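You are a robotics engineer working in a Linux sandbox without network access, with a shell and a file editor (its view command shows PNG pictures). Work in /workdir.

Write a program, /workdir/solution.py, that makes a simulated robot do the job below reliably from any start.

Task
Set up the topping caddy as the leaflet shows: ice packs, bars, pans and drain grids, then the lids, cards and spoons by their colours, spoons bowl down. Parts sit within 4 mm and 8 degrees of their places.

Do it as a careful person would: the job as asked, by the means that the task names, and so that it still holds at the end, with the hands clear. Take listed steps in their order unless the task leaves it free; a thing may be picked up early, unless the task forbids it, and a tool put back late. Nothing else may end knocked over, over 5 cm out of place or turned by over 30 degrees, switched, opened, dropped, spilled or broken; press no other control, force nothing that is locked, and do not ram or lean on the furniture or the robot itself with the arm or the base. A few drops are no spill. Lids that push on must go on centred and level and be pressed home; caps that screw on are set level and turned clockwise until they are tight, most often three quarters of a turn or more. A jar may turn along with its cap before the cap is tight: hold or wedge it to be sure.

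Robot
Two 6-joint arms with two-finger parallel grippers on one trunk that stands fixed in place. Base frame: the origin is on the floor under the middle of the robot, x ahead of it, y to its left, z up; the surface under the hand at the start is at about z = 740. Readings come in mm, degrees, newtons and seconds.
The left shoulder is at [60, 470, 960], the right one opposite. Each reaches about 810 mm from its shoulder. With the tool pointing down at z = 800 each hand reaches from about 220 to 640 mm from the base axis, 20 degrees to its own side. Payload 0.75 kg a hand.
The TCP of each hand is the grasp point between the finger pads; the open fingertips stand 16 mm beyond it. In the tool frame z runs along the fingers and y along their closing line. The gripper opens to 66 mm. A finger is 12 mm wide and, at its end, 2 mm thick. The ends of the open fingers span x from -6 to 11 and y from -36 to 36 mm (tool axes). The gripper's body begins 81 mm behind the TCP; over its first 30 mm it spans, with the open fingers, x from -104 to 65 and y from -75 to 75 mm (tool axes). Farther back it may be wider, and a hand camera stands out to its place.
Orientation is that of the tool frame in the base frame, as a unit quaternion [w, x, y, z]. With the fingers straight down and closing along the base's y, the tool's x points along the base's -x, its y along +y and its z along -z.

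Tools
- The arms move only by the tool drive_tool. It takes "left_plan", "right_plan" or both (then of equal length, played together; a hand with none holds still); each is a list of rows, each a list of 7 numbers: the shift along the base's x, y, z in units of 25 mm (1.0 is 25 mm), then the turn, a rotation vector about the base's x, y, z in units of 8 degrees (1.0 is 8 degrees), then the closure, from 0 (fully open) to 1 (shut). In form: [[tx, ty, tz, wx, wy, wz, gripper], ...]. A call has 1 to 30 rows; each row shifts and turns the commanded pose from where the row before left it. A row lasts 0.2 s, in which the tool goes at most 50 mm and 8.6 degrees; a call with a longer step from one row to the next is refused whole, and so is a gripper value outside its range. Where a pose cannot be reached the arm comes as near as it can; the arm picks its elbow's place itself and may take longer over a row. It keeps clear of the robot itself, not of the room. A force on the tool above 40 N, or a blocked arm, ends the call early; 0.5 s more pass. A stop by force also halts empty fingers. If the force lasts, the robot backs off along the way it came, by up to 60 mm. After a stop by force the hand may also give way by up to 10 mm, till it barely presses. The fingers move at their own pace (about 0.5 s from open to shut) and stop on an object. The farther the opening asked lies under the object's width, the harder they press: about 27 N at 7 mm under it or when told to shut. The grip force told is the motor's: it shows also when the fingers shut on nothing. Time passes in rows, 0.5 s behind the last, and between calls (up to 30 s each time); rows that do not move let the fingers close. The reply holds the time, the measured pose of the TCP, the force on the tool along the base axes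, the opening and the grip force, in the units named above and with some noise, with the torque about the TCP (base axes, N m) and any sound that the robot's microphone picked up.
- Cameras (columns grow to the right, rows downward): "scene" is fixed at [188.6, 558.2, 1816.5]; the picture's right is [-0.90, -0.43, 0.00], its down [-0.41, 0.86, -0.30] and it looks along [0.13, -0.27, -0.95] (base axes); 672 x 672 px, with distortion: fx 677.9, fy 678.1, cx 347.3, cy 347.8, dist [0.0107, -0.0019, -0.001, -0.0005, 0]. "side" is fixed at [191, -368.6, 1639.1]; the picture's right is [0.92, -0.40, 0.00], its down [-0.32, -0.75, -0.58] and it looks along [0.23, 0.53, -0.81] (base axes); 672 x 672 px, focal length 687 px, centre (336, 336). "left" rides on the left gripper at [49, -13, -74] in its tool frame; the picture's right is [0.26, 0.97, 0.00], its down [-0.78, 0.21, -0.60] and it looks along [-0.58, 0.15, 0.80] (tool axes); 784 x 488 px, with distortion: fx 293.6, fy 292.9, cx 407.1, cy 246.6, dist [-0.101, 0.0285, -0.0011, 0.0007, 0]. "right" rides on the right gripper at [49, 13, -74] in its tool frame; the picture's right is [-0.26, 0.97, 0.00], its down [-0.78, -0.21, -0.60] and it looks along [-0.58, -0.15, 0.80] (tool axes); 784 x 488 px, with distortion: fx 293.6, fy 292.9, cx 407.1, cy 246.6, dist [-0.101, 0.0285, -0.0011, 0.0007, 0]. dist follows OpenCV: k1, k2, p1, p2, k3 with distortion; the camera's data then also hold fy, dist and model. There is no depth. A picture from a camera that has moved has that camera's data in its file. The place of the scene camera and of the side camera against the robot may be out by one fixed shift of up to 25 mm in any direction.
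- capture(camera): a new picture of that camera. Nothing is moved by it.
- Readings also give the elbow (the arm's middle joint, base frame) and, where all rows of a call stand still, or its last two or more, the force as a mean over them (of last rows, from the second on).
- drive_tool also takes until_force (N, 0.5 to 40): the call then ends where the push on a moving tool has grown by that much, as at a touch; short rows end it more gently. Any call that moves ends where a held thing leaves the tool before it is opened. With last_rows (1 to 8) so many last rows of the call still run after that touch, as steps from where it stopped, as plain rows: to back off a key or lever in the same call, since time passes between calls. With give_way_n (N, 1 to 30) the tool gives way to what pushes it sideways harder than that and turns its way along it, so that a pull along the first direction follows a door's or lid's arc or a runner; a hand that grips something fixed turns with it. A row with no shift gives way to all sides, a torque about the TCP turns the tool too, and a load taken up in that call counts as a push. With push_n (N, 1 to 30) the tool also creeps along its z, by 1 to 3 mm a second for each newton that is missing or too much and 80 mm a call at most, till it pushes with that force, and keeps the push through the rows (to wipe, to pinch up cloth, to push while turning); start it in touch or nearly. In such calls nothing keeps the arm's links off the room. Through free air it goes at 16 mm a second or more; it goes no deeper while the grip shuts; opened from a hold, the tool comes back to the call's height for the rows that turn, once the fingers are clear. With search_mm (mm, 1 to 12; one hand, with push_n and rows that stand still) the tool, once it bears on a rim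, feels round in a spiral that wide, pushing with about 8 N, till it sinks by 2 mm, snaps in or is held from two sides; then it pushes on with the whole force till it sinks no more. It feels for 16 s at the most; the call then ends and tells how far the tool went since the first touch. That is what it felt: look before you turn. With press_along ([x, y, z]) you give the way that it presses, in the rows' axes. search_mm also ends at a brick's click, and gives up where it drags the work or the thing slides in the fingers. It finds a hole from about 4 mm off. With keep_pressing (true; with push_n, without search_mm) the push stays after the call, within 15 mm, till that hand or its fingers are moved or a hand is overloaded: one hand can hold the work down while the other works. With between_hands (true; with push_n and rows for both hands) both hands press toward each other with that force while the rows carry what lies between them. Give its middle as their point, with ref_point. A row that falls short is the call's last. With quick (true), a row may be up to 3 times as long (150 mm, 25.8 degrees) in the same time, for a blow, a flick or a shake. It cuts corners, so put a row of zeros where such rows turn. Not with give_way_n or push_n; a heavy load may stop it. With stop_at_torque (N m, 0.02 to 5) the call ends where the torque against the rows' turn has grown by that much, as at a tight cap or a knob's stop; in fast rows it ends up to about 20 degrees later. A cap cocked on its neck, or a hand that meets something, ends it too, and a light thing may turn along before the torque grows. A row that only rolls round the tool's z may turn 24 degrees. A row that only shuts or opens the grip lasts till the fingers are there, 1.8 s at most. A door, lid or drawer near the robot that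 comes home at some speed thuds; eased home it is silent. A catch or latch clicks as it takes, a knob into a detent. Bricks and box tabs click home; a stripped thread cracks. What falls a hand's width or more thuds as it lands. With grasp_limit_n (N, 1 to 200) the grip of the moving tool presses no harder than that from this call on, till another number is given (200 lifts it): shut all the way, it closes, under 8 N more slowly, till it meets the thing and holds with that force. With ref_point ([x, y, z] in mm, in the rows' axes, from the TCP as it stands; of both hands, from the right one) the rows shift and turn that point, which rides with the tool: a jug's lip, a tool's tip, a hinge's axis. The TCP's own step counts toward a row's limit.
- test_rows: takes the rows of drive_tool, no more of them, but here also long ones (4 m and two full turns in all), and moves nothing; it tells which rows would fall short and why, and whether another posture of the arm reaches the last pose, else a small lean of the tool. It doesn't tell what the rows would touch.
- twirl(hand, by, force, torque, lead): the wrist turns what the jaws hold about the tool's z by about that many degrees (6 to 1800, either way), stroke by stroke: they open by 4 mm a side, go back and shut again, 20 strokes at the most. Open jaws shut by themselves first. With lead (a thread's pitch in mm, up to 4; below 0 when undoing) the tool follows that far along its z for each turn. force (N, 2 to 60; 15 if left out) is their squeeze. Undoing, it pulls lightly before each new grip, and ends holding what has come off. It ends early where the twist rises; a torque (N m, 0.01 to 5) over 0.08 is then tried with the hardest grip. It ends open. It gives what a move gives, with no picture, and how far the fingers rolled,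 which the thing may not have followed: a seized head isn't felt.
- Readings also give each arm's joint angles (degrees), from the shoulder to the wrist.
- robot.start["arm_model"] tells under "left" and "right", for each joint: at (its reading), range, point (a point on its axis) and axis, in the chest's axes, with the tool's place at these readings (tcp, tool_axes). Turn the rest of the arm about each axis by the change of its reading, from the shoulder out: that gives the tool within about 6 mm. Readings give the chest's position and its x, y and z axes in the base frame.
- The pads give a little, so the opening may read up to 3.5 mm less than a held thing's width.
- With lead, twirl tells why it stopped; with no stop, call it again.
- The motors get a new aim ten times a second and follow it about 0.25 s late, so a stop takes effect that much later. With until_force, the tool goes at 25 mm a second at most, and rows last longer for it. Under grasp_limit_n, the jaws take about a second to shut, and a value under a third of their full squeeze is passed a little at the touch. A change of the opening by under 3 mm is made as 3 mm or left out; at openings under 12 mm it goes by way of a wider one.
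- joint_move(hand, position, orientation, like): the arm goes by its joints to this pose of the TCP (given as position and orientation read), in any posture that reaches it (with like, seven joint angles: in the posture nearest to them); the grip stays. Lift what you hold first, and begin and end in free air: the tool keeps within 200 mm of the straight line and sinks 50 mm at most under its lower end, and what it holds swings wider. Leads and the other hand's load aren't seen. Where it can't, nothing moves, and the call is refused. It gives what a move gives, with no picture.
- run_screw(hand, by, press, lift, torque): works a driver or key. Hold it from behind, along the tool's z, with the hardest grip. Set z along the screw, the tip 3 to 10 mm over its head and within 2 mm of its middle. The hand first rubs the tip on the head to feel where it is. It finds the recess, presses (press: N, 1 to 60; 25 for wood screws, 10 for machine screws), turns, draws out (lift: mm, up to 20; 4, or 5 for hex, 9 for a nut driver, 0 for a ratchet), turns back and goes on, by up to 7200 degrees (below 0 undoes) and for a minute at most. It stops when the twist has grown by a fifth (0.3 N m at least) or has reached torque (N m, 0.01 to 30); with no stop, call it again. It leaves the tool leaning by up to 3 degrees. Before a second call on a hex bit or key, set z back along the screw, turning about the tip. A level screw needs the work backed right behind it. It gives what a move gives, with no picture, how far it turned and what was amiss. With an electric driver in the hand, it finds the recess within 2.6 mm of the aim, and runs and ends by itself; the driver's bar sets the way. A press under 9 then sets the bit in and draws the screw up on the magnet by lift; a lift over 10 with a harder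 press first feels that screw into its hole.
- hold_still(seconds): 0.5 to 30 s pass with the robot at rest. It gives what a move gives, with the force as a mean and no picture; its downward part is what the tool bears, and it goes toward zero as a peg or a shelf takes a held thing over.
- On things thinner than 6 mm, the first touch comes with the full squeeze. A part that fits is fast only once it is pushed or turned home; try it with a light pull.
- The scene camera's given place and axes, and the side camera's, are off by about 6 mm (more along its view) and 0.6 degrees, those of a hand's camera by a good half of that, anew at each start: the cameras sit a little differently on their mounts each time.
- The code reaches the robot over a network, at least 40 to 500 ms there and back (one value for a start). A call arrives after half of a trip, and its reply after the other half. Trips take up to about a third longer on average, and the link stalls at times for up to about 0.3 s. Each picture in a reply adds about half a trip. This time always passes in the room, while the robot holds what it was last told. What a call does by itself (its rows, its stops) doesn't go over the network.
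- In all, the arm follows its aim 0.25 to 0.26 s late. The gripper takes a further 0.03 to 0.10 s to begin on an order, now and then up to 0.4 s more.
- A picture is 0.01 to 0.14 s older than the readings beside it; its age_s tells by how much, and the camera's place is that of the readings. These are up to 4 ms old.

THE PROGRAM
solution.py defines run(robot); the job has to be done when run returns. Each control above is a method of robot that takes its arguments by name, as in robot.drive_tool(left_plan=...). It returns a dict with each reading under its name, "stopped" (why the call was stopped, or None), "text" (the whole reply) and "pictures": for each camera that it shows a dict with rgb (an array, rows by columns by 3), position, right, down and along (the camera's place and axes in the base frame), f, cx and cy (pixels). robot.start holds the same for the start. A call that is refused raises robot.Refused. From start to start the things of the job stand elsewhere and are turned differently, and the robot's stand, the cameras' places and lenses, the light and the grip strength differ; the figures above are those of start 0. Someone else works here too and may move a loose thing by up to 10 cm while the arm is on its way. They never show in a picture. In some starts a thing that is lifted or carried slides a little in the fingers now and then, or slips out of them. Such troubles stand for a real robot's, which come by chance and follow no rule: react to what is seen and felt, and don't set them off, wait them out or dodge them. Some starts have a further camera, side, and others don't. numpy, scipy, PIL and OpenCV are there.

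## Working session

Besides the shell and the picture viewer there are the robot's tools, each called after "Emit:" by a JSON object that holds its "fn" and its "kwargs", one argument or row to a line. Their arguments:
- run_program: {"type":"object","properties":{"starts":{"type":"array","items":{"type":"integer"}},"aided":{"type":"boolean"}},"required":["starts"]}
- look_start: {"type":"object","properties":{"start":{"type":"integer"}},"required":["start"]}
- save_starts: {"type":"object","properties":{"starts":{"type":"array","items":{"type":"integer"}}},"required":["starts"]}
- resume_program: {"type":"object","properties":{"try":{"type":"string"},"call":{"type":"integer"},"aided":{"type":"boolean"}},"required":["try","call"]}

Start 0 reads:
time_s: 0.0
left_position: [419.2, 423.8, 1097.3]
left_orientation: [-0.007, 0.0, 1.0, -0.001]
left_contact_force: [0.3, 0.4, -0.1]
left_ft_torque: [-0.01, -0.01, -0.02]
left_finger_gap: 66.0
left_finger_force: 0.0
left_joint angles: [7.2, 1.6, 0.0, 81.0, 0.2, 98.3, 7.2]
left_elbow: [126.9, 462.0, 1258.2]
right_position: [287.6, -12.5, 1042.4]
right_orientation: [-0.004, -0.003, 1.0, -0.008]
right_contact_force: [0.1, -0.1, -0.2]
right_ft_torque: [0.04, 0.03, 0.01]
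right_finger_gap: 66.0
right_finger_force: 0.1
right_joint angles: [63.5, 35.8, 0.0, 40.0, 0.1, 105.2, 63.2]
right_elbow: [160.1, -269.8, 1167.9]
chest position: [0.1, 0.1, 960.1]
chest axes: [[1.0, 0.0, 0.0], [0.0, 1.0, 0.0], [0.0, 0.0, 1.0]]
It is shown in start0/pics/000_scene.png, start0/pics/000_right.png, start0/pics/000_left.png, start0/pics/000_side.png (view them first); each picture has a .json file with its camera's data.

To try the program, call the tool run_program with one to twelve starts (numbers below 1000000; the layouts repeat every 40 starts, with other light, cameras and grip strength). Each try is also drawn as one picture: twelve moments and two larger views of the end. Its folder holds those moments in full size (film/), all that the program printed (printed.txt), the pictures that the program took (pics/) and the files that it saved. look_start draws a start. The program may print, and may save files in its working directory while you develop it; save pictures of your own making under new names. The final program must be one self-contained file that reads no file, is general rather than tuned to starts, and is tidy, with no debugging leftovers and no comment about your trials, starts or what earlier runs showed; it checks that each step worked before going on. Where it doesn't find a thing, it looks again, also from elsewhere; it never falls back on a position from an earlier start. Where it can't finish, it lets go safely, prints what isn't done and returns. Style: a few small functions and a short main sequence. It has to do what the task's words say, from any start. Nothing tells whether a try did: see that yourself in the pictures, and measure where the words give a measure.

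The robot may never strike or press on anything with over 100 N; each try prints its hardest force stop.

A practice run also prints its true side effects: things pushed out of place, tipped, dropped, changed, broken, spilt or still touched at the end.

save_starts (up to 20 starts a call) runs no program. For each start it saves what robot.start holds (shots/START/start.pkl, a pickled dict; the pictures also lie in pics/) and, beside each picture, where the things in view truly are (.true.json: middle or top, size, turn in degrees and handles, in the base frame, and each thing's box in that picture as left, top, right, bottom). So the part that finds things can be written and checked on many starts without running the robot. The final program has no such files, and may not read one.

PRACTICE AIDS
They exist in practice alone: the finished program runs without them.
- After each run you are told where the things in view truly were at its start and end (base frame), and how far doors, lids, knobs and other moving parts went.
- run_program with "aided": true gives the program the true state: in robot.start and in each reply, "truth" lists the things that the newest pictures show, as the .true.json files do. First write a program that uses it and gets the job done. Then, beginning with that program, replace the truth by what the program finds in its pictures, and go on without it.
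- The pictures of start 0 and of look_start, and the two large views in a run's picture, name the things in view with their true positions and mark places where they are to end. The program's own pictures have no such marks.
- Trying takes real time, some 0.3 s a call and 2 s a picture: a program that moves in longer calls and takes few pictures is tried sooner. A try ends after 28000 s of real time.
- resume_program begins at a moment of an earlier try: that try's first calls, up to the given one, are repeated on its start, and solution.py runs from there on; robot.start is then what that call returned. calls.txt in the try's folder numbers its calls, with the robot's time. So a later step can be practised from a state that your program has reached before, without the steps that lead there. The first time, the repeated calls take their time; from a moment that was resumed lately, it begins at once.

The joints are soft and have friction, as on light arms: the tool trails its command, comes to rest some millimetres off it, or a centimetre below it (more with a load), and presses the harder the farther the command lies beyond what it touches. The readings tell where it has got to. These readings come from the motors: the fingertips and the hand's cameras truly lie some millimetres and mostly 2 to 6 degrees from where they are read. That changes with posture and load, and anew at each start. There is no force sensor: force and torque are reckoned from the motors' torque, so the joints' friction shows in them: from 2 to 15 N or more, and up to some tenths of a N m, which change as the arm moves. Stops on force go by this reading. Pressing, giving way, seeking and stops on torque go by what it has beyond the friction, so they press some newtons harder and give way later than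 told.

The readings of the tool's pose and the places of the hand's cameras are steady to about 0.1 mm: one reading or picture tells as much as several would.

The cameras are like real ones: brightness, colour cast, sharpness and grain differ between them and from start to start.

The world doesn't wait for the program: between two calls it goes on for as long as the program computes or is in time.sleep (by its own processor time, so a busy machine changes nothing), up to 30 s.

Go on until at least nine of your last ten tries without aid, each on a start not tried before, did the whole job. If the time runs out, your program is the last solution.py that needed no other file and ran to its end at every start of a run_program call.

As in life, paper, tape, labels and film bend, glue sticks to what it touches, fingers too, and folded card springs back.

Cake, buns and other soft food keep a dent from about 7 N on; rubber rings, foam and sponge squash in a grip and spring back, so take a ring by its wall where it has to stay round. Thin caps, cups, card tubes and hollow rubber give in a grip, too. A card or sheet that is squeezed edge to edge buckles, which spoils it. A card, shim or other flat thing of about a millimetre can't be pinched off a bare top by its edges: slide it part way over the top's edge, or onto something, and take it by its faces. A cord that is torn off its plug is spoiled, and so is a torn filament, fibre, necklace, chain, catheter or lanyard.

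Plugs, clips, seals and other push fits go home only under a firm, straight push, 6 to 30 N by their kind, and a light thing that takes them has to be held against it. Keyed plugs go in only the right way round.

```bash
cd /workdir; ls -laR . | head -50; nproc; free -g; python3 -c "import cv2, numpy, scipy; print(cv2.__version__, numpy.__version__, scipy.__version__)"; python3 --version; pip list 2>/dev/null
```

```text
.:
total 16
drwxr-xr-x  4 agent agent 4096 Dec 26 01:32 .
drwxr-xr-x 22 root  root  4096 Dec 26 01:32 ..
drwxr-xr-x  2 agent agent 4096 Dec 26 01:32 pics
drwxr-xr-x  3 agent agent 4096 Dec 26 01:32 start0

./pics:
total 8
drwxr-xr-x 2 agent agent 4096 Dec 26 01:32 .
drwxr-xr-x 4 agent agent 4096 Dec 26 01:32 ..

./start0:
total 12
drwxr-xr-x 3 agent agent 4096 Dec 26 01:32 .
drwxr-xr-x 4 agent agent 4096 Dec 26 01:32 ..
drwxr-xr-x 2 agent agent 4096 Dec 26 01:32 pics

./start0/pics:
total 2308
drwxr-xr-x 2 agent agent   4096 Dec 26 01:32 .
drwxr-xr-x 3 agent agent   4096 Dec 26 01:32 ..
-rw-r--r-- 1 agent agent    273 Jan  1  1970 000_left.json
-rw-r--r-- 1 agent agent 606913 Jan  1  1970 000_left.png
-rw-r--r-- 1 agent agent    271 Jan  1  1970 000_right.json
-rw-r--r-- 1 agent agent 463771 Jan  1  1970 000_right.png
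-rw-r--r-- 1 agent agent    276 Jan  1  1970 000_scene.json
-rw-r--r-- 1 agent agent 630322 Jan  1  1970 000_scene.png
-rw-r--r-- 1 agent agent    197 Jan  1  1970 000_side.json
-rw-r--r-- 1 agent agent 626762 Jan  1  1970 000_side.png
2
               total        used        free      shared  buff/cache   available
Mem:               3           0           3           0           0           3
Swap:              0           0           0
4.12.0 2.3.5 1.16.1
Python 3.13.15
```

View /workdir/start0/pics/000_scene.png

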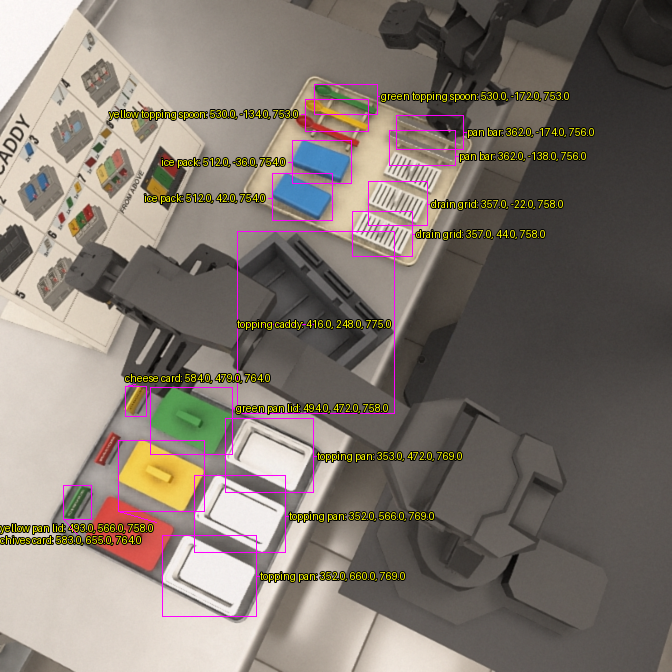

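View /workdir/start0/pics/000_right.png

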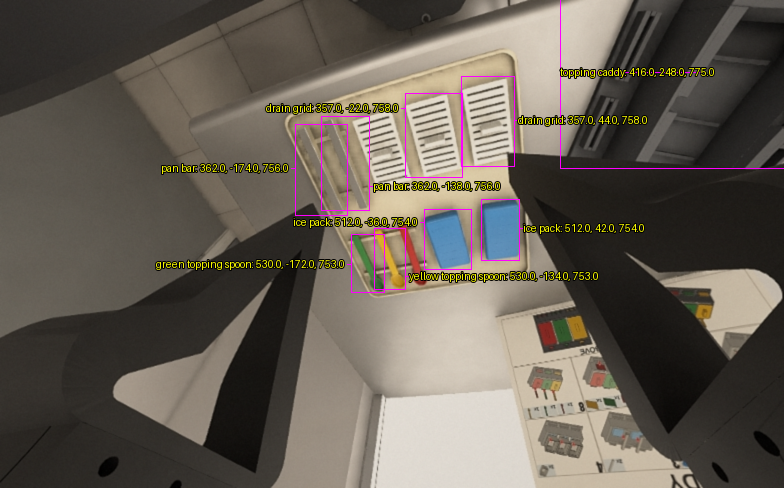

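View /workdir/start0/pics/000_left.png

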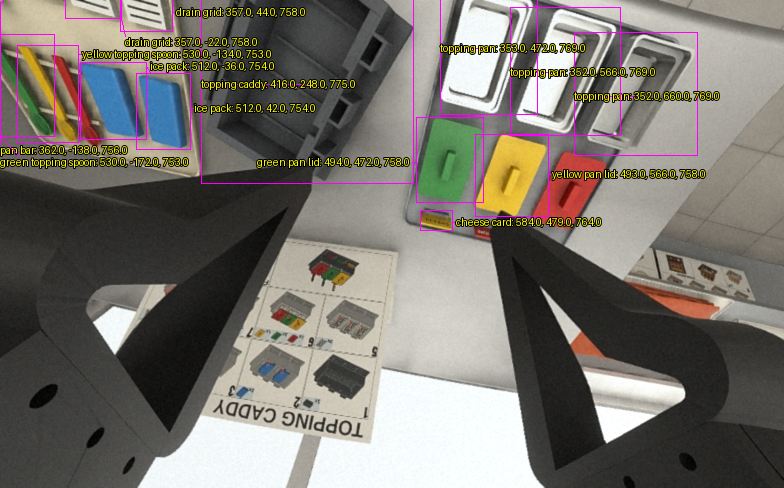

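View /workdir/start0/pics/000_side.png

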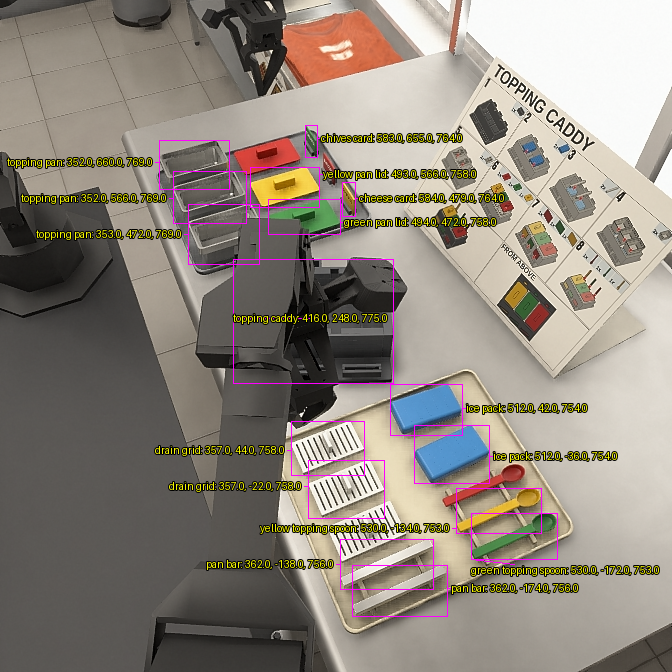

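Emit:
{"fn": "save_starts", "kwargs": {
  "starts": [0,1,2,3,4,5,6,7,8,9,10,11,12,13,14,15,16,17,18,19]
}}

```text
shots/0: start.pkl, pics/000_scene.true.json, pics/000_right.true.json, pics/000_left.true.json, pics/000_side.true.json
shots/1: start.pkl, pics/000_scene.true.json, pics/000_right.true.json, pics/000_left.true.json, pics/000_side.true.json
shots/2: start.pkl, pics/000_scene.true.json, pics/000_right.true.json, pics/000_left.true.json, pics/000_side.true.json
shots/3: start.pkl, pics/000_scene.true.json, pics/000_right.true.json, pics/000_left.true.json, pics/000_side.true.json
shots/4: start.pkl, pics/000_scene.true.json, pics/000_right.true.json, pics/000_left.true.json, pics/000_side.true.json
shots/5: start.pkl, pics/000_scene.true.json, pics/000_right.true.json, pics/000_left.true.json, pics/000_side.true.json
shots/6: start.pkl, pics/000_scene.true.json, pics/000_right.true.json, pics/000_left.true.json, pics/000_side.true.json
shots/7: start.pkl, pics/000_scene.true.json, pics/000_right.true.json, pics/000_left.true.json, pics/000_side.true.json
shots/8: start.pkl, pics/000_scene.true.json, pics/000_right.true.json, pics/000_left.true.json, pics/000_side.true.json
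shots/9: start.pkl, pics/000_scene.true.json, pics/000_right.true.json, pics/000_left.true.json, pics/000_side.true.json
shots/10: start.pkl, pics/000_scene.true.json, pics/000_right.true.json, pics/000_left.true.json, pics/000_side.true.json
shots/11: start.pkl, pics/000_scene.true.json, pics/000_right.true.json, pics/000_left.true.json, pics/000_side.true.json
shots/12: start.pkl, pics/000_scene.true.json, pics/000_right.true.json, pics/000_left.true.json, pics/000_side.true.json
shots/13: start.pkl, pics/000_scene.true.json, pics/000_right.true.json, pics/000_left.true.json, pics/000_side.true.json
shots/14: start.pkl, pics/000_scene.true.json, pics/000_right.true.json, pics/000_left.true.json, pics/000_side.true.json
shots/15: start.pkl, pics/000_scene.true.json, pics/000_right.true.json, pics/000_left.true.json, pics/000_side.true.json
shots/16: start.pkl, pics/000_scene.true.json, pics/000_right.true.json, pics/000_left.true.json, pics/000_side.true.json
shots/17: start.pkl, pics/000_scene.true.json, pics/000_right.true.json, pics/000_left.true.json, pics/000_side.true.json
shots/18: start.pkl, pics/000_scene.true.json, pics/000_right.true.json, pics/000_left.true.json, pics/000_side.true.json
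shots/19: start.pkl, pics/000_scene.true.json, pics/000_right.true.json, pics/000_left.true.json, pics/000_side.true.json
```

```bash
cd /workdir; cat start0/pics/*.json; ls shots/0 shots/0/* pics | head -40
```

```text
{"position": [372.5, 411.0, 1172.6], "right": [-0.2565, 0.9665, 0.0019], "down": [0.784, 0.2069, 0.5853], "along": [0.5653, 0.1516, -0.8108], "f": 293.6, "cx": 407.1, "cy": 246.6, "fy": 292.9, "dist": [-0.101, 0.0285, -0.0011, 0.0007, 0], "model": "radial", "age_s": 0.034}{"position": [240.3, 1.7, 1116.9], "right": [0.25, 0.9681, -0.0166], "down": [0.7817, -0.1917, 0.5933], "along": [0.5713, -0.1613, -0.8047], "f": 293.6, "cx": 407.1, "cy": 246.6, "fy": 292.9, "dist": [-0.101, 0.0285, -0.0011, 0.0007, 0], "model": "radial", "age_s": 0.03}{"position": [188.6, 558.2, 1816.5], "right": [-0.9032, -0.4292, 0.0], "down": [-0.4098, 0.8623, -0.2973], "along": [0.1276, -0.2685, -0.9548], "f": 677.9, "cx": 347.3, "cy": 347.8, "fy": 678.1, "dist": [0.0107, -0.0019, -0.001, -0.0005, 0], "model": "radial", "age_s": 0.048}{"position": [191.0, -368.6, 1639.1], "right": [0.9167, -0.3995, 0.0], "down": [-0.3249, -0.7456, -0.5818], "along": [0.2324, 0.5334, -0.8133], "f": 686.9, "cx": 336.0, "cy": 336.0, "age_s": 0.032}shots/0/start.pkl

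pics:

shots/0:
pics
start.pkl

shots/0/pics:
000_left.json
000_left.png
000_left.true.json
000_right.json
000_right.png
000_right.true.json
000_scene.json
000_scene.png
000_scene.true.json
000_side.json
000_side.png
000_side.true.json
```

```bash
cd /workdir; python3 -c "
import json,pickle
t=json.load(open('shots/0/pics/000_side.true.json'))
print(type(t))
for x in (t if isinstance(t,list) else t.items()): print(x)
s=pickle.load(open('shots/0/start.pkl','rb'))
for k,v in s.items():
    if k!='pictures': print(k,':',v)
print({k:list(v.keys()) for k,v in s['pictures'].items()})
"
```

```text
<class 'dict'>
('time_s', 0.0)
('things', [{'name': 'topping caddy', 'centre': [416.0, 248.0, 775.0], 'size': [244.0, 202.0, 70.0], 'yaw': -22.0, 'tilt': 0, 'foot_top_z': [740.0, 810.0], 'box': [233, 259, 393, 383]}, {'name': 'ice pack', 'centre': [512.0, 42.0, 754.0], 'size': [50.0, 95.0, 20.0], 'yaw': -93.0, 'tilt': 0, 'foot_top_z': [744.0, 764.0], 'box': [390, 384, 462, 435]}, {'name': 'pan bar', 'centre': [362.0, -138.0, 756.0], 'size': [12.0, 125.0, 12.0], 'yaw': -90.0, 'tilt': 0, 'foot_top_z': [750.0, 762.0], 'box': [340, 539, 433, 589]}, {'name': 'ice pack', 'centre': [512.0, -36.0, 754.0], 'size': [50.0, 95.0, 20.0], 'yaw': -87.0, 'tilt': 0, 'foot_top_z': [744.0, 764.0], 'box': [414, 425, 489, 483]}, {'name': 'pan bar', 'centre': [362.0, -174.0, 756.0], 'size': [12.0, 125.0, 12.0], 'yaw': -90.0, 'tilt': 0, 'foot_top_z': [750.0, 762.0], 'box': [352, 565, 447, 616]}, {'name': 'topping pan', 'centre': [352.0, 660.0, 769.0], 'size': [70.0, 115.0, 50.0], 'yaw': -90.0, 'tilt': 0, 'foot_top_z': [744.0, 794.0], 'box': [159, 140, 229, 189]}, {'name': 'drain grid', 'centre': [357.0, 44.0, 758.0], 'size': [49.0, 92.0, 29.0], 'yaw': -90.0, 'tilt': 0, 'foot_top_z': [744.0, 773.0], 'box':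 [291, 421, 364, 475]}, {'name': 'yellow pan lid', 'centre': [493.0, 566.0, 758.0], 'size': [70.0, 115.0, 29.0], 'yaw': -90.0, 'tilt': 0, 'foot_top_z': [744.0, 773.0], 'box': [250, 167, 319, 207]}, {'name': 'cheese card', 'centre': [584.0, 479.0, 764.0], 'size': [50.0, 3.0, 40.0], 'yaw': -90.0, 'tilt': 0, 'foot_top_z': [744.0, 784.0], 'box': [342, 182, 355, 216]}, {'name': 'yellow topping spoon', 'centre': [530.0, -134.0, 753.0], 'size': [24.0, 9.0, 125.0], 'yaw': 90.0, 'tilt': 90, 'foot_top_z': [749.0, 758.0], 'box': [456, 488, 541, 533]}, {'name': 'topping pan', 'centre': [352.0, 566.0, 769.0], 'size': [70.0, 115.0, 50.0], 'yaw': -90.0, 'tilt': 0, 'foot_top_z': [744.0, 794.0], 'box': [173, 171, 246, 223]}, {'name': 'drain grid', 'centre': [357.0, -22.0, 758.0], 'size': [49.0, 92.0, 29.0], 'yaw': -90.0, 'tilt': 0, 'foot_top_z': [744.0, 773.0], 'box': [308, 460, 384, 518]}, {'name': 'green pan lid', 'centre': [494.0, 472.0, 758.0], 'size': [70.0, 115.0, 29.0], 'yaw': -90.0, 'tilt': 0, 'foot_top_z': [744.0, 773.0], 'box': [268, 199, 340, 234]}, {'name': 'chives card', 'centre': [583.0, 655.0, 764.0], 'size': [50.0, 3.0, 40.0], 'yaw': -90.0, 'tilt': 0, 'foot_top_z': [744.0, 784.0], 'box': [305, 125, 317, 157]}, {'name': 'green topping spoon', 'centre': [530.0, -172.0, 753.0], 'size': [24.0, 9.0, 125.0], 'yaw': 90.0, 'tilt': 90, 'foot_top_z': [749.0, 758.0], 'box': [471, 513, 557, 559]}, {'name': 'topping pan', 'centre': [353.0, 472.0, 769.0], 'size': [70.0, 115.0, 50.0], 'yaw': -90.0, 'tilt': 0, 'foot_top_z': [744.0, 794.0], 'box': [188, 204, 259, 264]}])
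stopped : None
text : time_s: 0.0
left_position: [419.2, 423.8, 1097.3]
left_orientation: [-0.007, 0.0, 1.0, -0.001]
left_contact_force: [0.3, 0.4, -0.1]
left_ft_torque: [-0.01, -0.01, -0.02]
left_finger_gap: 66.0
left_finger_force: 0.0
left_joint angles: [7.2, 1.6, 0.0, 81.0, 0.2, 98.3, 7.2]
left_elbow: [126.9, 462.0, 1258.2]
right_position: [287.6, -12.5, 1042.4]
right_orientation: [-0.004, -0.003, 1.0, -0.008]
right_contact_force: [0.1, -0.1, -0.2]
right_ft_torque: [0.04, 0.03, 0.01]
right_finger_gap: 66.0
right_finger_force: 0.1
right_joint angles: [63.5, 35.8, 0.0, 40.0, 0.1, 105.2, 63.2]
right_elbow: [160.1, -269.8, 1167.9]
chest position: [0.1, 0.1, 960.1]
chest axes: [[1.0, 0.0, 0.0], [0.0, 1.0, 0.0], [0.0, 0.0, 1.0]]
time_s : 0.0
left_position : [419.2, 423.8, 1097.3]
left_orientation : [-0.007, 0.0, 1.0, -0.001]
left_contact_force : [0.3, 0.4, -0.1]
left_ft_torque : [-0.01, -0.01, -0.02]
left_finger_gap : 66.0
left_finger_force : 0.0
left_joint angles : [7.2, 1.6, 0.0, 81.0, 0.2, 98.3, 7.2]
left_elbow : [126.9, 462.0, 1258.2]
right_position : [287.6, -12.5, 1042.4]
right_orientation : [-0.004, -0.003, 1.0, -0.008]
right_contact_force : [0.1, -0.1, -0.2]
right_ft_torque : [0.04, 0.03, 0.01]
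right_finger_gap : 66.0
right_finger_force : 0.1
right_joint angles : [63.5, 35.8, 0.0, 40.0, 0.1, 105.2, 63.2]
right_elbow : [160.1, -269.8, 1167.9]
chest position : [0.1, 0.1, 960.1]
chest axes : [[1.0, 0.0, 0.0], [0.0, 1.0, 0.0], [0.0, 0.0, 1.0]]
arm_model : {'left': {'at': [7.2, 1.56, 0.0, 81.01, 0.23, 98.27, 7.16], 'range': [[-175.0, 175.0], [-104.0, 70.0], [0.0, 0.0], [2.0, 178.0], [-175.0, 175.0], [-105.0, 126.0], [-175.0, 175.0]], 'point': [[60.0, 470.0, -48.0], [60.0, 470.0, 0.0], [60.0, 470.0, 0.0], [127.2, 461.5, 298.3], [323.9, 436.7, 324.1], [422.3, 424.2, 337.1], [420.7, 424.0, 232.3]], 'axis': [[0.0, 0.0, -1.0], [0.1253, 0.9921, 0.0], [0.0, 0.0, 0.0], [0.1253, 0.9921, 0.0], [-0.9838, 0.1242, -0.1293], [0.1258, 0.992, -0.004], [0.0152, 0.0021, 0.9999]], 'slides': [False, False, False, False, False, False, False], 'tcp': [419.4, 423.8, 137.3], 'tool_axes': [[-0.9999, 0.0005, 0.0144], [0.0005, 1.0, -0.0021], [-0.0144, -0.0021, -0.9999]]}, 'right': {'at': [63.52, 35.81, 0.0, 39.97, 0.08, 105.25, 63.2], 'range': [[-175.0, 175.0], [-104.0, 70.0], [0.0, 0.0], [2.0, 178.0], [-175.0, 175.0], [-105.0, 126.0], [-175.0, 175.0]], 'point': [[60.0, -470.0, -48.1], [60.0, -470.0, 0.0], [60.0, -470.0, 0.0], [159.8, -269.6, 208.4], [246.3, -96.1, 257.5], [289.5, -9.3, 282.1], [288.5, -11.0, 177.4]], 'axis': [[0.0, 0.0, 1.0], [-0.8951, 0.4459, 0.0], [0.0, 0.0, 0.0], [-0.8951, 0.4459, 0.0], [0.4323, 0.8677, 0.2455], [-0.8952, 0.4456, 0.0014], [-0.0093, -0.0155, -0.9998]], 'slides': [False, False, False, False, False, False, False], 'tcp': [287.7, -12.4, 82.4], 'tool_axes': [[-1.0, -0.005, 0.0086], [-0.0052, 0.9999, -0.0155], [-0.0085, -0.0155, -0.9998]]}}
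{'scene': ['position', 'right', 'down', 'along', 'f', 'cx', 'cy', 'fy', 'dist', 'model', 'age_s', 'rgb'], 'right': ['position', 'right', 'down', 'along', 'f', 'cx', 'cy', 'fy', 'dist', 'model', 'age_s', 'rgb'], 'left': ['position', 'right', 'down', 'along', 'f', 'cx', 'cy', 'fy', 'dist', 'model', 'age_s', 'rgb'], 'side': ['position', 'right', 'down', 'along', 'f', 'cx', 'cy', 'age_s', 'rgb']}
```

Emit:
{"fn": "save_starts", "kwargs": {
  "starts": [20,21,22,23,24,25,26,27,28,29,30,31,32,33,34,35,36,37,38,39]
}}

```text
shots/20: start.pkl, pics/000_scene.true.json, pics/000_right.true.json, pics/000_left.true.json, pics/000_side.true.json
shots/21: start.pkl, pics/000_scene.true.json, pics/000_right.true.json, pics/000_left.true.json, pics/000_side.true.json
shots/22: start.pkl, pics/000_scene.true.json, pics/000_right.true.json, pics/000_left.true.json, pics/000_side.true.json
shots/23: start.pkl, pics/000_scene.true.json, pics/000_right.true.json, pics/000_left.true.json, pics/000_side.true.json
shots/24: start.pkl, pics/000_scene.true.json, pics/000_right.true.json, pics/000_left.true.json, pics/000_side.true.json
shots/25: start.pkl, pics/000_scene.true.json, pics/000_right.true.json, pics/000_left.true.json, pics/000_side.true.json
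shots/26: start.pkl, pics/000_scene.true.json, pics/000_right.true.json, pics/000_left.true.json, pics/000_side.true.json
shots/27: start.pkl, pics/000_scene.true.json, pics/000_right.true.json, pics/000_left.true.json, pics/000_side.true.json
shots/28: start.pkl, pics/000_scene.true.json, pics/000_right.true.json, pics/000_left.true.json, pics/000_side.true.json
shots/29: start.pkl, pics/000_scene.true.json, pics/000_right.true.json, pics/000_left.true.json, pics/000_side.true.json
shots/30: start.pkl, pics/000_scene.true.json, pics/000_right.true.json, pics/000_left.true.json, pics/000_side.true.json
shots/31: start.pkl, pics/000_scene.true.json, pics/000_right.true.json, pics/000_left.true.json, pics/000_side.true.json
shots/32: start.pkl, pics/000_scene.true.json, pics/000_right.true.json, pics/000_left.true.json, pics/000_side.true.json
shots/33: start.pkl, pics/000_scene.true.json, pics/000_right.true.json, pics/000_left.true.json, pics/000_side.true.json
shots/34: start.pkl, pics/000_scene.true.json, pics/000_right.true.json, pics/000_left.true.json, pics/000_side.true.json
shots/35: start.pkl, pics/000_scene.true.json, pics/000_right.true.json, pics/000_left.true.json, pics/000_side.true.json
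shots/36: start.pkl, pics/000_scene.true.json, pics/000_right.true.json, pics/000_left.true.json, pics/000_side.true.json
shots/37: start.pkl, pics/000_scene.true.json, pics/000_right.true.json, pics/000_left.true.json, pics/000_side.true.json
shots/38: start.pkl, pics/000_scene.true.json, pics/000_right.true.json, pics/000_left.true.json, pics/000_side.true.json
shots/39: start.pkl, pics/000_scene.true.json, pics/000_right.true.json, pics/000_left.true.json, pics/000_side.true.json
```

```bash
cd /workdir; mkdir -p dev v; cat > dev/common.py <<'E'
import json,pickle,glob,numpy as np,cv2
def truth(s):
    d={}
    out=[]
    for f in glob.glob(f'/workdir/shots/{s}/pics/*.true.json'):
        for t in json.load(open(f))['things']:
            k=(t['name'],tuple(t['centre']))
            if k not in d: d[k]=t
    return sorted(d.values(),key=lambda t:(t['name'],t['centre']))
def start(s): return pickle.load(open(f'/workdir/shots/{s}/start.pkl','rb'))
def save(n,rgb): cv2.imwrite(f'/workdir/v/{n}.png',cv2.cvtColor(np.ascontiguousarray(rgb),cv2.COLOR_RGB2BGR))
E
cd dev; python3 -c "
from common import *
for s in range(40):
    T=truth(s); st=start(s)
    c=[t for t in T if 'caddy' in t['name']][0]
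    f=lambda n:np.mean([t['centre'][:2] for t in T if n in t['name']],0).round()
    print(s,len(T),'caddy',c['centre'],c['size'],c['yaw'],'pan',f('topping pan'),'grid',f('grid'),'ice',f('ice'),'card',f('card'),list(st['pictures']), np.round(st['left_position']),np.round(st['right_position']))
for t in truth(0): print({k:v for k,v in t.items() if k!='box'})
"
```

```text
0 16 caddy [416.0, 248.0, 775.0] [244.0, 202.0, 70.0] -22.0 pan [352. 566.] grid [357.  11.] ice [512.   3.] card [584. 567.] ['scene', 'right', 'left', 'side'] [ 419.  424. 1097.] [ 288.  -12. 1042.]
1 16 caddy [461.0, 166.0, 775.0] [244.0, 202.0, 70.0] 180.0 pan [358. 465.] grid [ 365. -105.] ice [ 520. -113.] card [589. 465.] ['scene', 'right', 'left', 'side'] [ 301.  186. 1086.] [349. -46. 970.]
2 16 caddy [465.0, 78.0, 775.0] [244.0, 202.0, 70.0] -164.0 pan [408. 365.] grid [ 408. -176.] ice [ 564. -178.] card [639. 365.] ['scene', 'right', 'left', 'side'] [ 372.  190. 1020.] [ 331. -121.  993.]
3 16 caddy [474.0, 202.0, 775.0] [244.0, 202.0, 70.0] 11.0 pan [408. 515.] grid [424. -36.] ice [578. -51.] card [639. 515.] ['scene', 'right', 'left', 'side'] [ 382.  329. 1081.] [349. -48. 995.]
4 16 caddy [516.0, 181.0, 775.0] [244.0, 202.0, 70.0] 5.0 pan [458. 465.] grid [467. -64.] ice [622. -78.] card [689. 465.] ['scene', 'right', 'left', 'side'] [ 318.  271. 1083.] [ 347.  -58. 1033.]
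5 16 caddy [507.0, 225.0, 775.0] [244.0, 202.0, 70.0] -85.0 pan [408. 515.] grid [414. -25.] ice [568. -42.] card [639. 515.] ['scene', 'right', 'left', 'side'] [ 430.  370. 1060.] [ 288.  -25. 1054.]
6 16 caddy [468.0, 129.0, 775.0] [244.0, 202.0, 70.0] 83.0 pan [408. 415.] grid [ 425. -137.] ice [ 580. -146.] card [639. 415.] ['scene', 'right', 'left', 'side'] [ 317.  156. 1043.] [ 329. -126. 1017.]
7 16 caddy [525.0, 111.0, 775.0] [244.0, 202.0, 70.0] -91.0 pan [402. 408.] grid [ 424. -122.] ice [ 579. -136.] card [633. 407.] ['scene', 'right', 'left', 'side'] [ 309.  172. 1098.] [ 327. -131. 1032.]
8 16 caddy [515.0, 102.0, 775.0] [244.0, 202.0, 70.0] -88.0 pan [458. 415.] grid [ 456. -123.] ice [ 611. -135.] card [689. 415.] ['scene', 'right', 'left', 'side'] [ 262.  121. 1082.] [ 270. -102. 1066.]
9 16 caddy [479.0, 102.0, 775.0] [244.0, 202.0, 70.0] 15.0 pan [402. 418.] grid [ 416. -125.] ice [ 570. -131.] card [633. 412.] ['scene', 'right', 'left', 'side'] [ 322.  145. 1029.] [ 340.  -92. 1037.]
10 16 caddy [478.0, 118.0, 775.0] [244.0, 202.0, 70.0] -93.0 pan [408. 415.] grid [ 408. -112.] ice [ 564. -118.] card [639. 415.] ['scene', 'right', 'left', 'side'] [ 319.  153. 1049.] [ 330. -124. 1015.]
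11 16 caddy [465.0, 162.0, 775.0] [244.0, 202.0, 70.0] -101.0 pan [358. 465.] grid [372. -91.] ice [ 526. -103.] card [589. 465.] ['scene', 'right', 'left', 'side'] [ 346.  234. 1041.] [349. -47. 969.]
12 16 caddy [498.0, 107.0, 775.0] [244.0, 202.0, 70.0] -78.0 pan [408. 415.] grid [ 404. -141.] ice [ 560. -145.] card [639. 415.] ['scene', 'right', 'left', 'side'] [ 373.  187. 1014.] [ 386. -156.  970.]
13 16 caddy [517.0, 116.0, 775.0] [244.0, 202.0, 70.0] -81.0 pan [407. 416.] grid [ 409. -132.] ice [ 564. -139.] card [638. 420.] ['scene', 'right', 'left', 'side'] [ 294.  197. 1100.] [345. -72. 969.]
14 16 caddy [518.0, 96.0, 775.0] [244.0, 202.0, 70.0] -97.0 pan [408. 415.] grid [ 412. -126.] ice [ 567. -134.] card [639. 415.] ['scene', 'right', 'left', 'side'] [ 296.  193. 1089.] [ 335. -109. 1019.]
15 16 caddy [463.0, 217.0, 775.0] [244.0, 202.0, 70.0] -21.0 pan [408. 515.] grid [410. -23.] ice [566. -33.] card [639. 515.] ['scene', 'right', 'left', 'side'] [ 382.  301. 1042.] [351. -23. 970.]
16 16 caddy [507.0, 117.0, 775.0] [244.0, 202.0, 70.0] -101.0 pan [408. 415.] grid [ 412. -134.] ice [ 567. -138.] card [639. 415.] ['scene', 'right', 'left', 'side'] [ 309.  173. 1082.] [ 335. -111. 1026.]
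17 16 caddy [499.0, 71.0, 775.0] [244.0, 202.0, 70.0] -84.0 pan [408. 365.] grid [ 410. -162.] ice [ 566. -163.] card [639. 365.] ['scene', 'right', 'left', 'side'] [ 364.  206. 1037.] [ 321. -147. 1029.]
18 16 caddy [470.0, 87.0, 775.0] [244.0, 202.0, 70.0] -90.0 pan [397. 412.] grid [ 412. -126.] ice [ 567. -134.] card [628. 412.] ['scene', 'right', 'left', 'side'] [ 320.  150. 1051.] [343. -78. 969.]
19 16 caddy [551.0, 168.0, 775.0] [244.0, 202.0, 70.0] 99.0 pan [458. 465.] grid [462. -76.] ice [617. -84.] card [689. 465.] ['scene', 'right', 'left', 'side'] [ 331.  256. 1057.] [ 337. -102. 1016.]
20 16 caddy [529.0, 116.0, 775.0] [244.0, 202.0, 70.0] 89.0 pan [408. 415.] grid [ 414. -121.] ice [ 570. -123.] card [639. 415.] ['scene', 'right', 'left', 'side'] [375. 184. 999.] [ 338. -102. 1034.]
21 16 caddy [479.0, 95.0, 775.0] [244.0, 202.0, 70.0] -175.0 pan [408. 415.] grid [ 423. -132.] ice [ 576. -153.] card [639. 415.] ['scene', 'right', 'left', 'side'] [ 264.  119. 1078.] [ 270. -101. 1069.]
22 16 caddy [427.0, 158.0, 775.0] [244.0, 202.0, 70.0] -90.0 pan [350. 465.] grid [362. -76.] ice [540. -88.] card [581. 460.] ['scene', 'right', 'left', 'side'] [ 428.  278. 1024.] [ 285.  -45. 1040.]
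23 16 caddy [468.0, 188.0, 775.0] [244.0, 202.0, 70.0] -92.0 pan [347. 505.] grid [362. -26.] ice [540. -36.] card [578. 508.] ['scene', 'right', 'left', 'side'] [ 439.  352. 1011.] [352.  -0. 968.]
24 16 caddy [418.0, 212.0, 775.0] [244.0, 202.0, 70.0] -75.0 pan [358. 515.] grid [369. -44.] ice [524. -57.] card [589. 515.] ['scene', 'right', 'left', 'side'] [ 387.  349. 1077.] [ 288.  -12. 1038.]
25 16 caddy [554.0, 158.0, 775.0] [244.0, 202.0, 70.0] -77.0 pan [458. 465.] grid [458. -95.] ice [614. -93.] card [689. 465.] ['scene', 'right', 'left', 'side'] [ 303.  182. 1092.] [ 286.  -41. 1047.]
26 16 caddy [466.0, 206.0, 775.0] [244.0, 202.0, 70.0] -97.0 pan [358. 515.] grid [360. -24.] ice [515. -36.] card [589. 515.] ['scene', 'right', 'left', 'side'] [ 343.  337. 1094.] [351. -20. 968.]
27 16 caddy [464.0, 93.0, 775.0] [244.0, 202.0, 70.0] 11.0 pan [408. 415.] grid [ 420. -144.] ice [ 598. -151.] card [639. 415.] ['scene', 'right', 'left', 'side'] [376. 182. 996.] [ 330. -121. 1012.]
28 16 caddy [503.0, 59.0, 775.0] [244.0, 202.0, 70.0] -89.0 pan [408. 365.] grid [ 409. -169.] ice [ 564. -181.] card [639. 365.] ['scene', 'right', 'left', 'side'] [385. 161. 970.] [ 328. -131. 1029.]
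29 16 caddy [475.0, 211.0, 775.0] [244.0, 202.0, 70.0] -90.0 pan [408. 515.] grid [408. -23.] ice [562. -36.] card [639. 515.] ['scene', 'right', 'left', 'side'] [445. 333. 995.] [350. -40. 969.]
30 16 caddy [452.0, 229.0, 775.0] [244.0, 202.0, 70.0] -90.0 pan [358. 515.] grid [357. -37.] ice [512. -39.] card [589. 515.] ['scene', 'right', 'left', 'side'] [ 373.  378. 1070.] [ 287.  -29. 1048.]
31 16 caddy [557.0, 201.0, 775.0] [244.0, 202.0, 70.0] -175.0 pan [458. 515.] grid [474. -10.] ice [617. -34.] card [689. 515.] ['scene', 'right', 'left', 'side'] [ 408.  385. 1066.] [ 345.  -72. 1026.]
32 16 caddy [473.0, 181.0, 775.0] [244.0, 202.0, 70.0] -87.0 pan [358. 465.] grid [402. -57.] ice [546. -92.] card [589. 465.] ['scene', 'right', 'left', 'side'] [ 363.  285. 1027.] [ 287.  -22. 1038.]
33 16 caddy [485.0, 106.0, 775.0] [244.0, 202.0, 70.0] -102.0 pan [408. 415.] grid [ 412. -120.] ice [ 567. -128.] card [639. 415.] ['scene', 'right', 'left', 'side'] [ 392.  272. 1059.] [ 344.  -76. 1006.]
34 16 caddy [463.0, 159.0, 775.0] [244.0, 202.0, 70.0] -97.0 pan [408. 465.] grid [412. -71.] ice [567. -79.] card [639. 465.] ['scene', 'right', 'left', 'side'] [421. 278. 994.] [ 288.  -27. 1042.]
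35 16 caddy [516.0, 214.0, 775.0] [244.0, 202.0, 70.0] -87.0 pan [458. 515.] grid [450. -12.] ice [617. -34.] card [689. 515.] ['scene', 'right', 'left', 'side'] [336. 322. 998.] [351. -32. 969.]
36 16 caddy [508.0, 221.0, 775.0] [244.0, 202.0, 70.0] -91.0 pan [408. 515.] grid [406. -44.] ice [562. -39.] card [639. 515.] ['scene', 'right', 'left', 'side'] [ 366.  289. 1014.] [ 288.  -18. 1037.]
37 16 caddy [492.0, 76.0, 775.0] [244.0, 202.0, 70.0] -176.0 pan [408. 365.] grid [ 412. -172.] ice [ 567. -184.] card [639. 365.] ['scene', 'right', 'left', 'side'] [ 306.  177. 1075.] [ 274.  -90. 1052.]
38 16 caddy [456.0, 154.0, 775.0] [244.0, 202.0, 70.0] -161.0 pan [406. 462.] grid [406. -87.] ice [562. -97.] card [636. 464.] ['scene', 'right', 'left', 'side'] [ 351.  227. 1035.] [ 349.  -51. 1029.]
39 16 caddy [447.0, 154.0, 775.0] [244.0, 202.0, 70.0] -85.0 pan [358. 465.] grid [372. -82.] ice [ 526. -101.] card [589. 465.] ['scene', 'right', 'left', 'side'] [ 337.  247. 1101.] [ 286.  -38. 1040.]
{'name': 'cheese card', 'centre': [584.0, 479.0, 764.0], 'size': [50.0, 3.0, 40.0], 'yaw': -90.0, 'tilt': 0, 'foot_top_z': [744.0, 784.0]}
{'name': 'chives card', 'centre': [583.0, 655.0, 764.0], 'size': [50.0, 3.0, 40.0], 'yaw': -90.0, 'tilt': 0, 'foot_top_z': [744.0, 784.0]}
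{'name': 'drain grid', 'centre': [357.0, -22.0, 758.0], 'size': [49.0, 92.0, 29.0], 'yaw': -90.0, 'tilt': 0, 'foot_top_z': [744.0, 773.0]}
{'name': 'drain grid', 'centre': [357.0, 44.0, 758.0], 'size': [49.0, 92.0, 29.0], 'yaw': -90.0, 'tilt': 0, 'foot_top_z': [744.0, 773.0]}
{'name': 'green pan lid', 'centre': [494.0, 472.0, 758.0], 'size': [70.0, 115.0, 29.0], 'yaw': -90.0, 'tilt': 0, 'foot_top_z': [744.0, 773.0]}
{'name': 'green topping spoon', 'centre': [530.0, -172.0, 753.0], 'size': [24.0, 9.0, 125.0], 'yaw': 90.0, 'tilt': 90, 'foot_top_z': [749.0, 758.0]}
{'name': 'ice pack', 'centre': [512.0, -36.0, 754.0], 'size': [50.0, 95.0, 20.0], 'yaw': -87.0, 'tilt': 0, 'foot_top_z': [744.0, 764.0]}
{'name': 'ice pack', 'centre': [512.0, 42.0, 754.0], 'size': [50.0, 95.0, 20.0], 'yaw': -93.0, 'tilt': 0, 'foot_top_z': [744.0, 764.0]}
{'name': 'pan bar', 'centre': [362.0, -174.0, 756.0], 'size': [12.0, 125.0, 12.0], 'yaw': -90.0, 'tilt': 0, 'foot_top_z': [750.0, 762.0]}
{'name': 'pan bar', 'centre': [362.0, -138.0, 756.0], 'size': [12.0, 125.0, 12.0], 'yaw': -90.0, 'tilt': 0, 'foot_top_z': [750.0, 762.0]}
{'name': 'topping caddy', 'centre': [416.0, 248.0, 775.0], 'size': [244.0, 202.0, 70.0], 'yaw': -22.0, 'tilt': 0, 'foot_top_z': [740.0, 810.0]}
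{'name': 'topping pan', 'centre': [352.0, 566.0, 769.0], 'size': [70.0, 115.0, 50.0], 'yaw': -90.0, 'tilt': 0, 'foot_top_z': [744.0, 794.0]}
{'name': 'topping pan', 'centre': [352.0, 660.0, 769.0], 'size': [70.0, 115.0, 50.0], 'yaw': -90.0, 'tilt': 0, 'foot_top_z': [744.0, 794.0]}
{'name': 'topping pan', 'centre': [353.0, 472.0, 769.0], 'size': [70.0, 115.0, 50.0], 'yaw': -90.0, 'tilt': 0, 'foot_top_z': [744.0, 794.0]}
{'name': 'yellow pan lid', 'centre': [493.0, 566.0, 758.0], 'size': [70.0, 115.0, 29.0], 'yaw': -90.0, 'tilt': 0, 'foot_top_z': [744.0, 773.0]}
{'name': 'yellow topping spoon', 'centre': [530.0, -134.0, 753.0], 'size': [24.0, 9.0, 125.0], 'yaw': 90.0, 'tilt': 90, 'foot_top_z': [749.0, 758.0]}
```

```bash
cd /workdir/dev; python3 -c "
from common import *
ims=[]
for s in [1,2,3,5]:
    st=start(s); ims.append(st['pictures']['scene']['rgb'])
save('a',np.vstack([np.hstack(ims[:2]),np.hstack(ims[2:])]))
st=start(0); im=st['pictures']['side']['rgb']
save('b',cv2.resize(im[50:390,410:672],None,fx=4,fy=4,interpolation=cv2.INTER_CUBIC))
"
```

```text
(no output)
```

View /workdir/v/a.png

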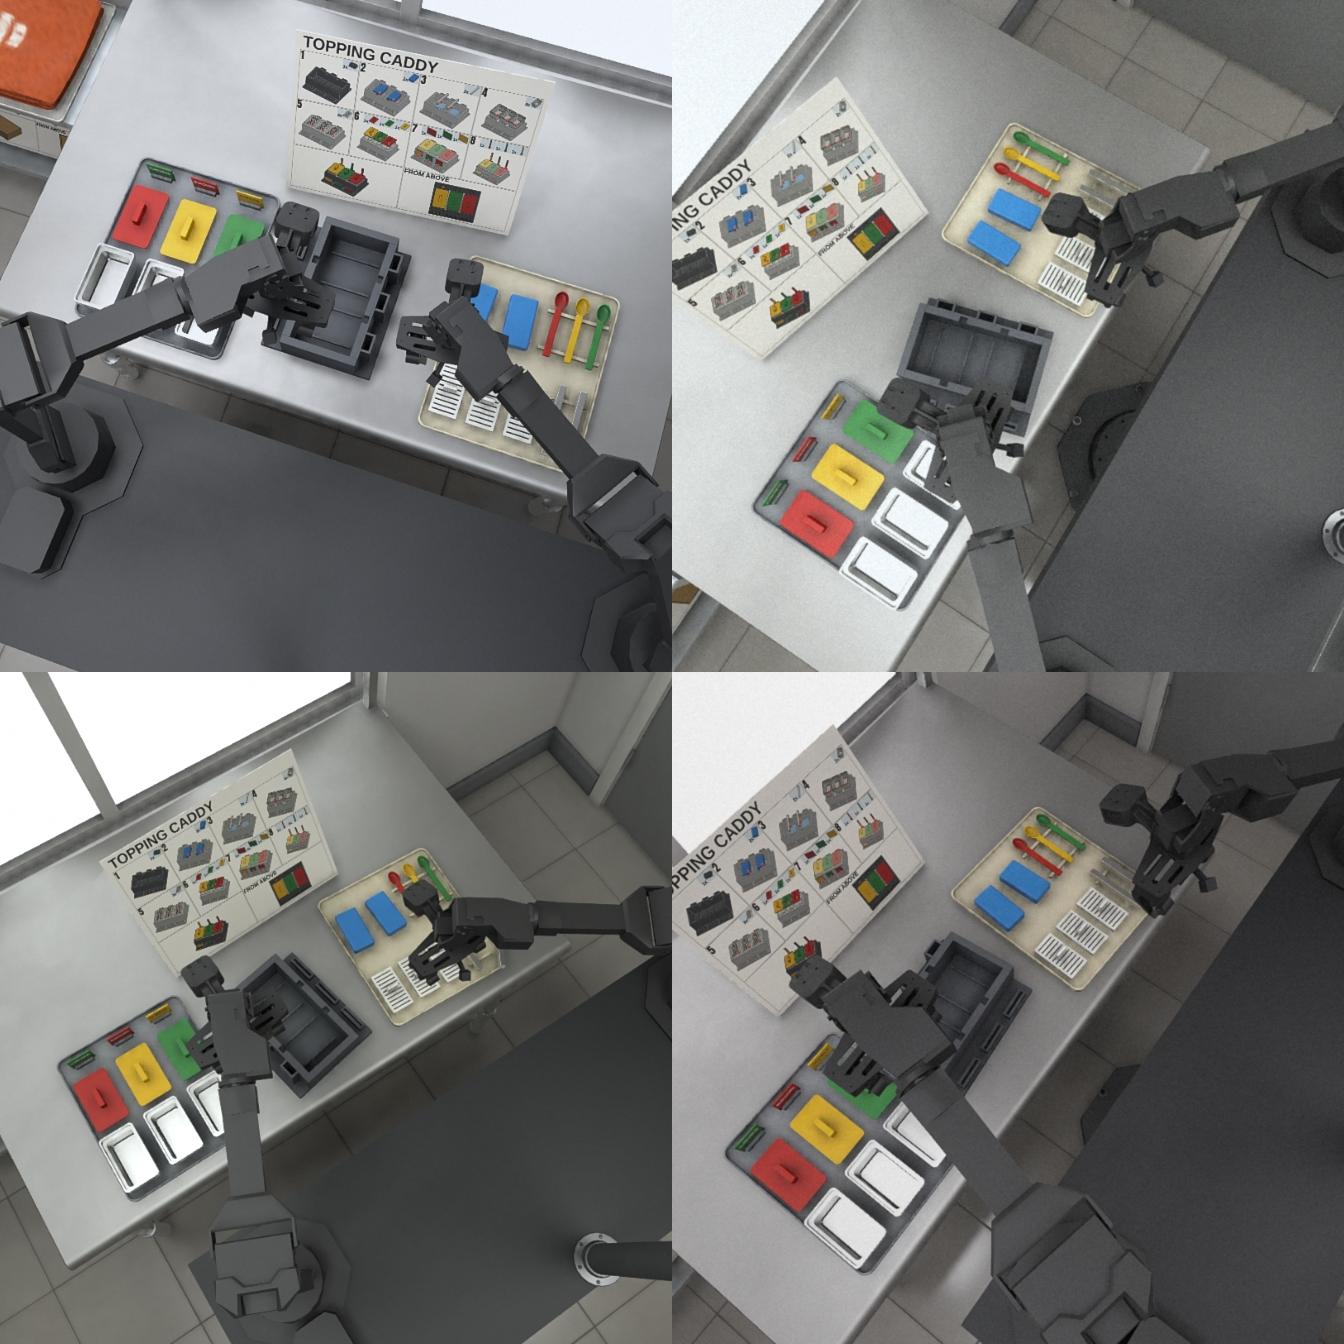

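View /workdir/v/b.png

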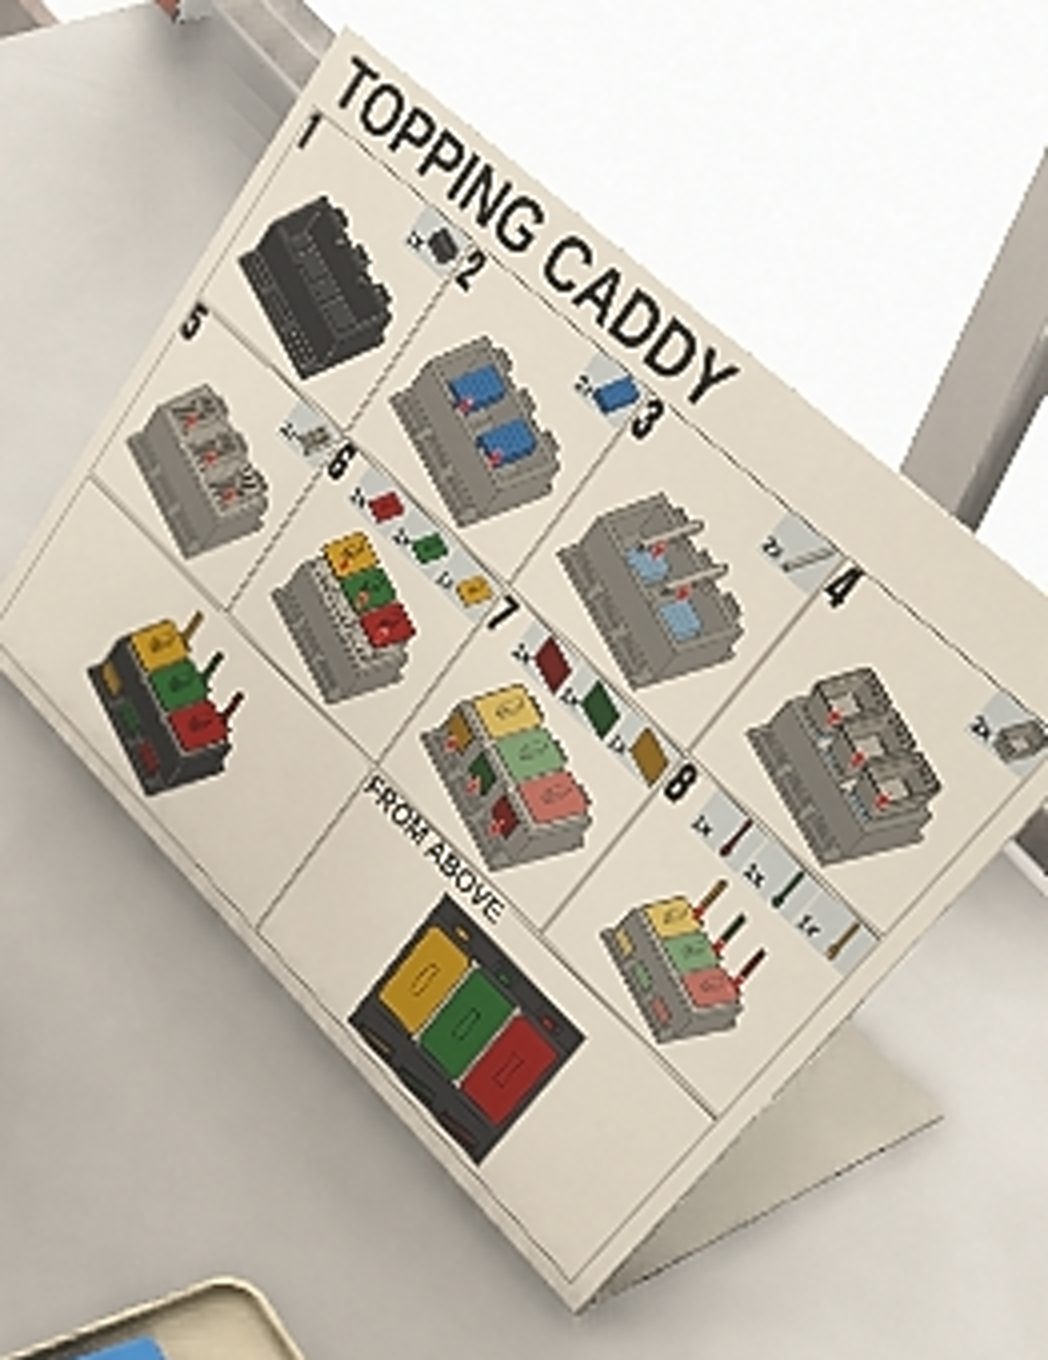

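```bash
cd /workdir; cat > solution.py <<'E'
import numpy as np, pickle, time
from scipy.spatial.transform import Rotation as Rot
def R_of(q): return Rot.from_quat([q[1],q[2],q[3],q[0]])
DOWN=Rot.from_matrix(np.diag([-1.,1,-1]))
def run(robot):
    st=robot.start
    print([k for k in st]); print(st.get('truth'))
    print([m for m in dir(robot) if not m.startswith('__')])
    cmd={h:[np.array(st[h+'_position']),R_of(st[h+'_orientation'])] for h in ('left','right')}
    def go(h,p,R,g=0):
        p=np.array(p,float)
        d=p-cmd[h][0]; w=np.degrees((R*cmd[h][1].inv()).as_rotvec())
        n=int(max(np.linalg.norm(d)/25,np.linalg.norm(w)/7,1))+1
        rows=[[*(d/n/25),*(w/n/8),g]]*n+[[0,0,0,0,0,0,g]]*2
        t=time.time()
        r=robot.drive_tool(**{h+'_plan':[list(map(float,x)) for x in rows]})
        cmd[h]=[p,R]
        print('go',h,p,time.time()-t,list(r['pictures']),r[h+'_position'],np.degrees((R_of(r[h+'_orientation'])*R.inv()).as_rotvec()).round(1))
        return r
    r=go('right',[300,-300,1050],DOWN)
    print(r['text']); print([k for k in r])
    r=go('left',[416,248,950],DOWN)
    t=time.time(); r=robot.capture(camera='left'); print(time.time()-t, r['text'],[k for k in r])
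    r=go('left',[416,248,880],DOWN)
    r=robot.capture(camera='left')
    r=robot.hold_still(seconds=0.5); print(r['text'])
    print(robot.test_rows(left_plan=[[20,0,0,0,0,0,0]])['text'])
E
```

```text
(no output)
```

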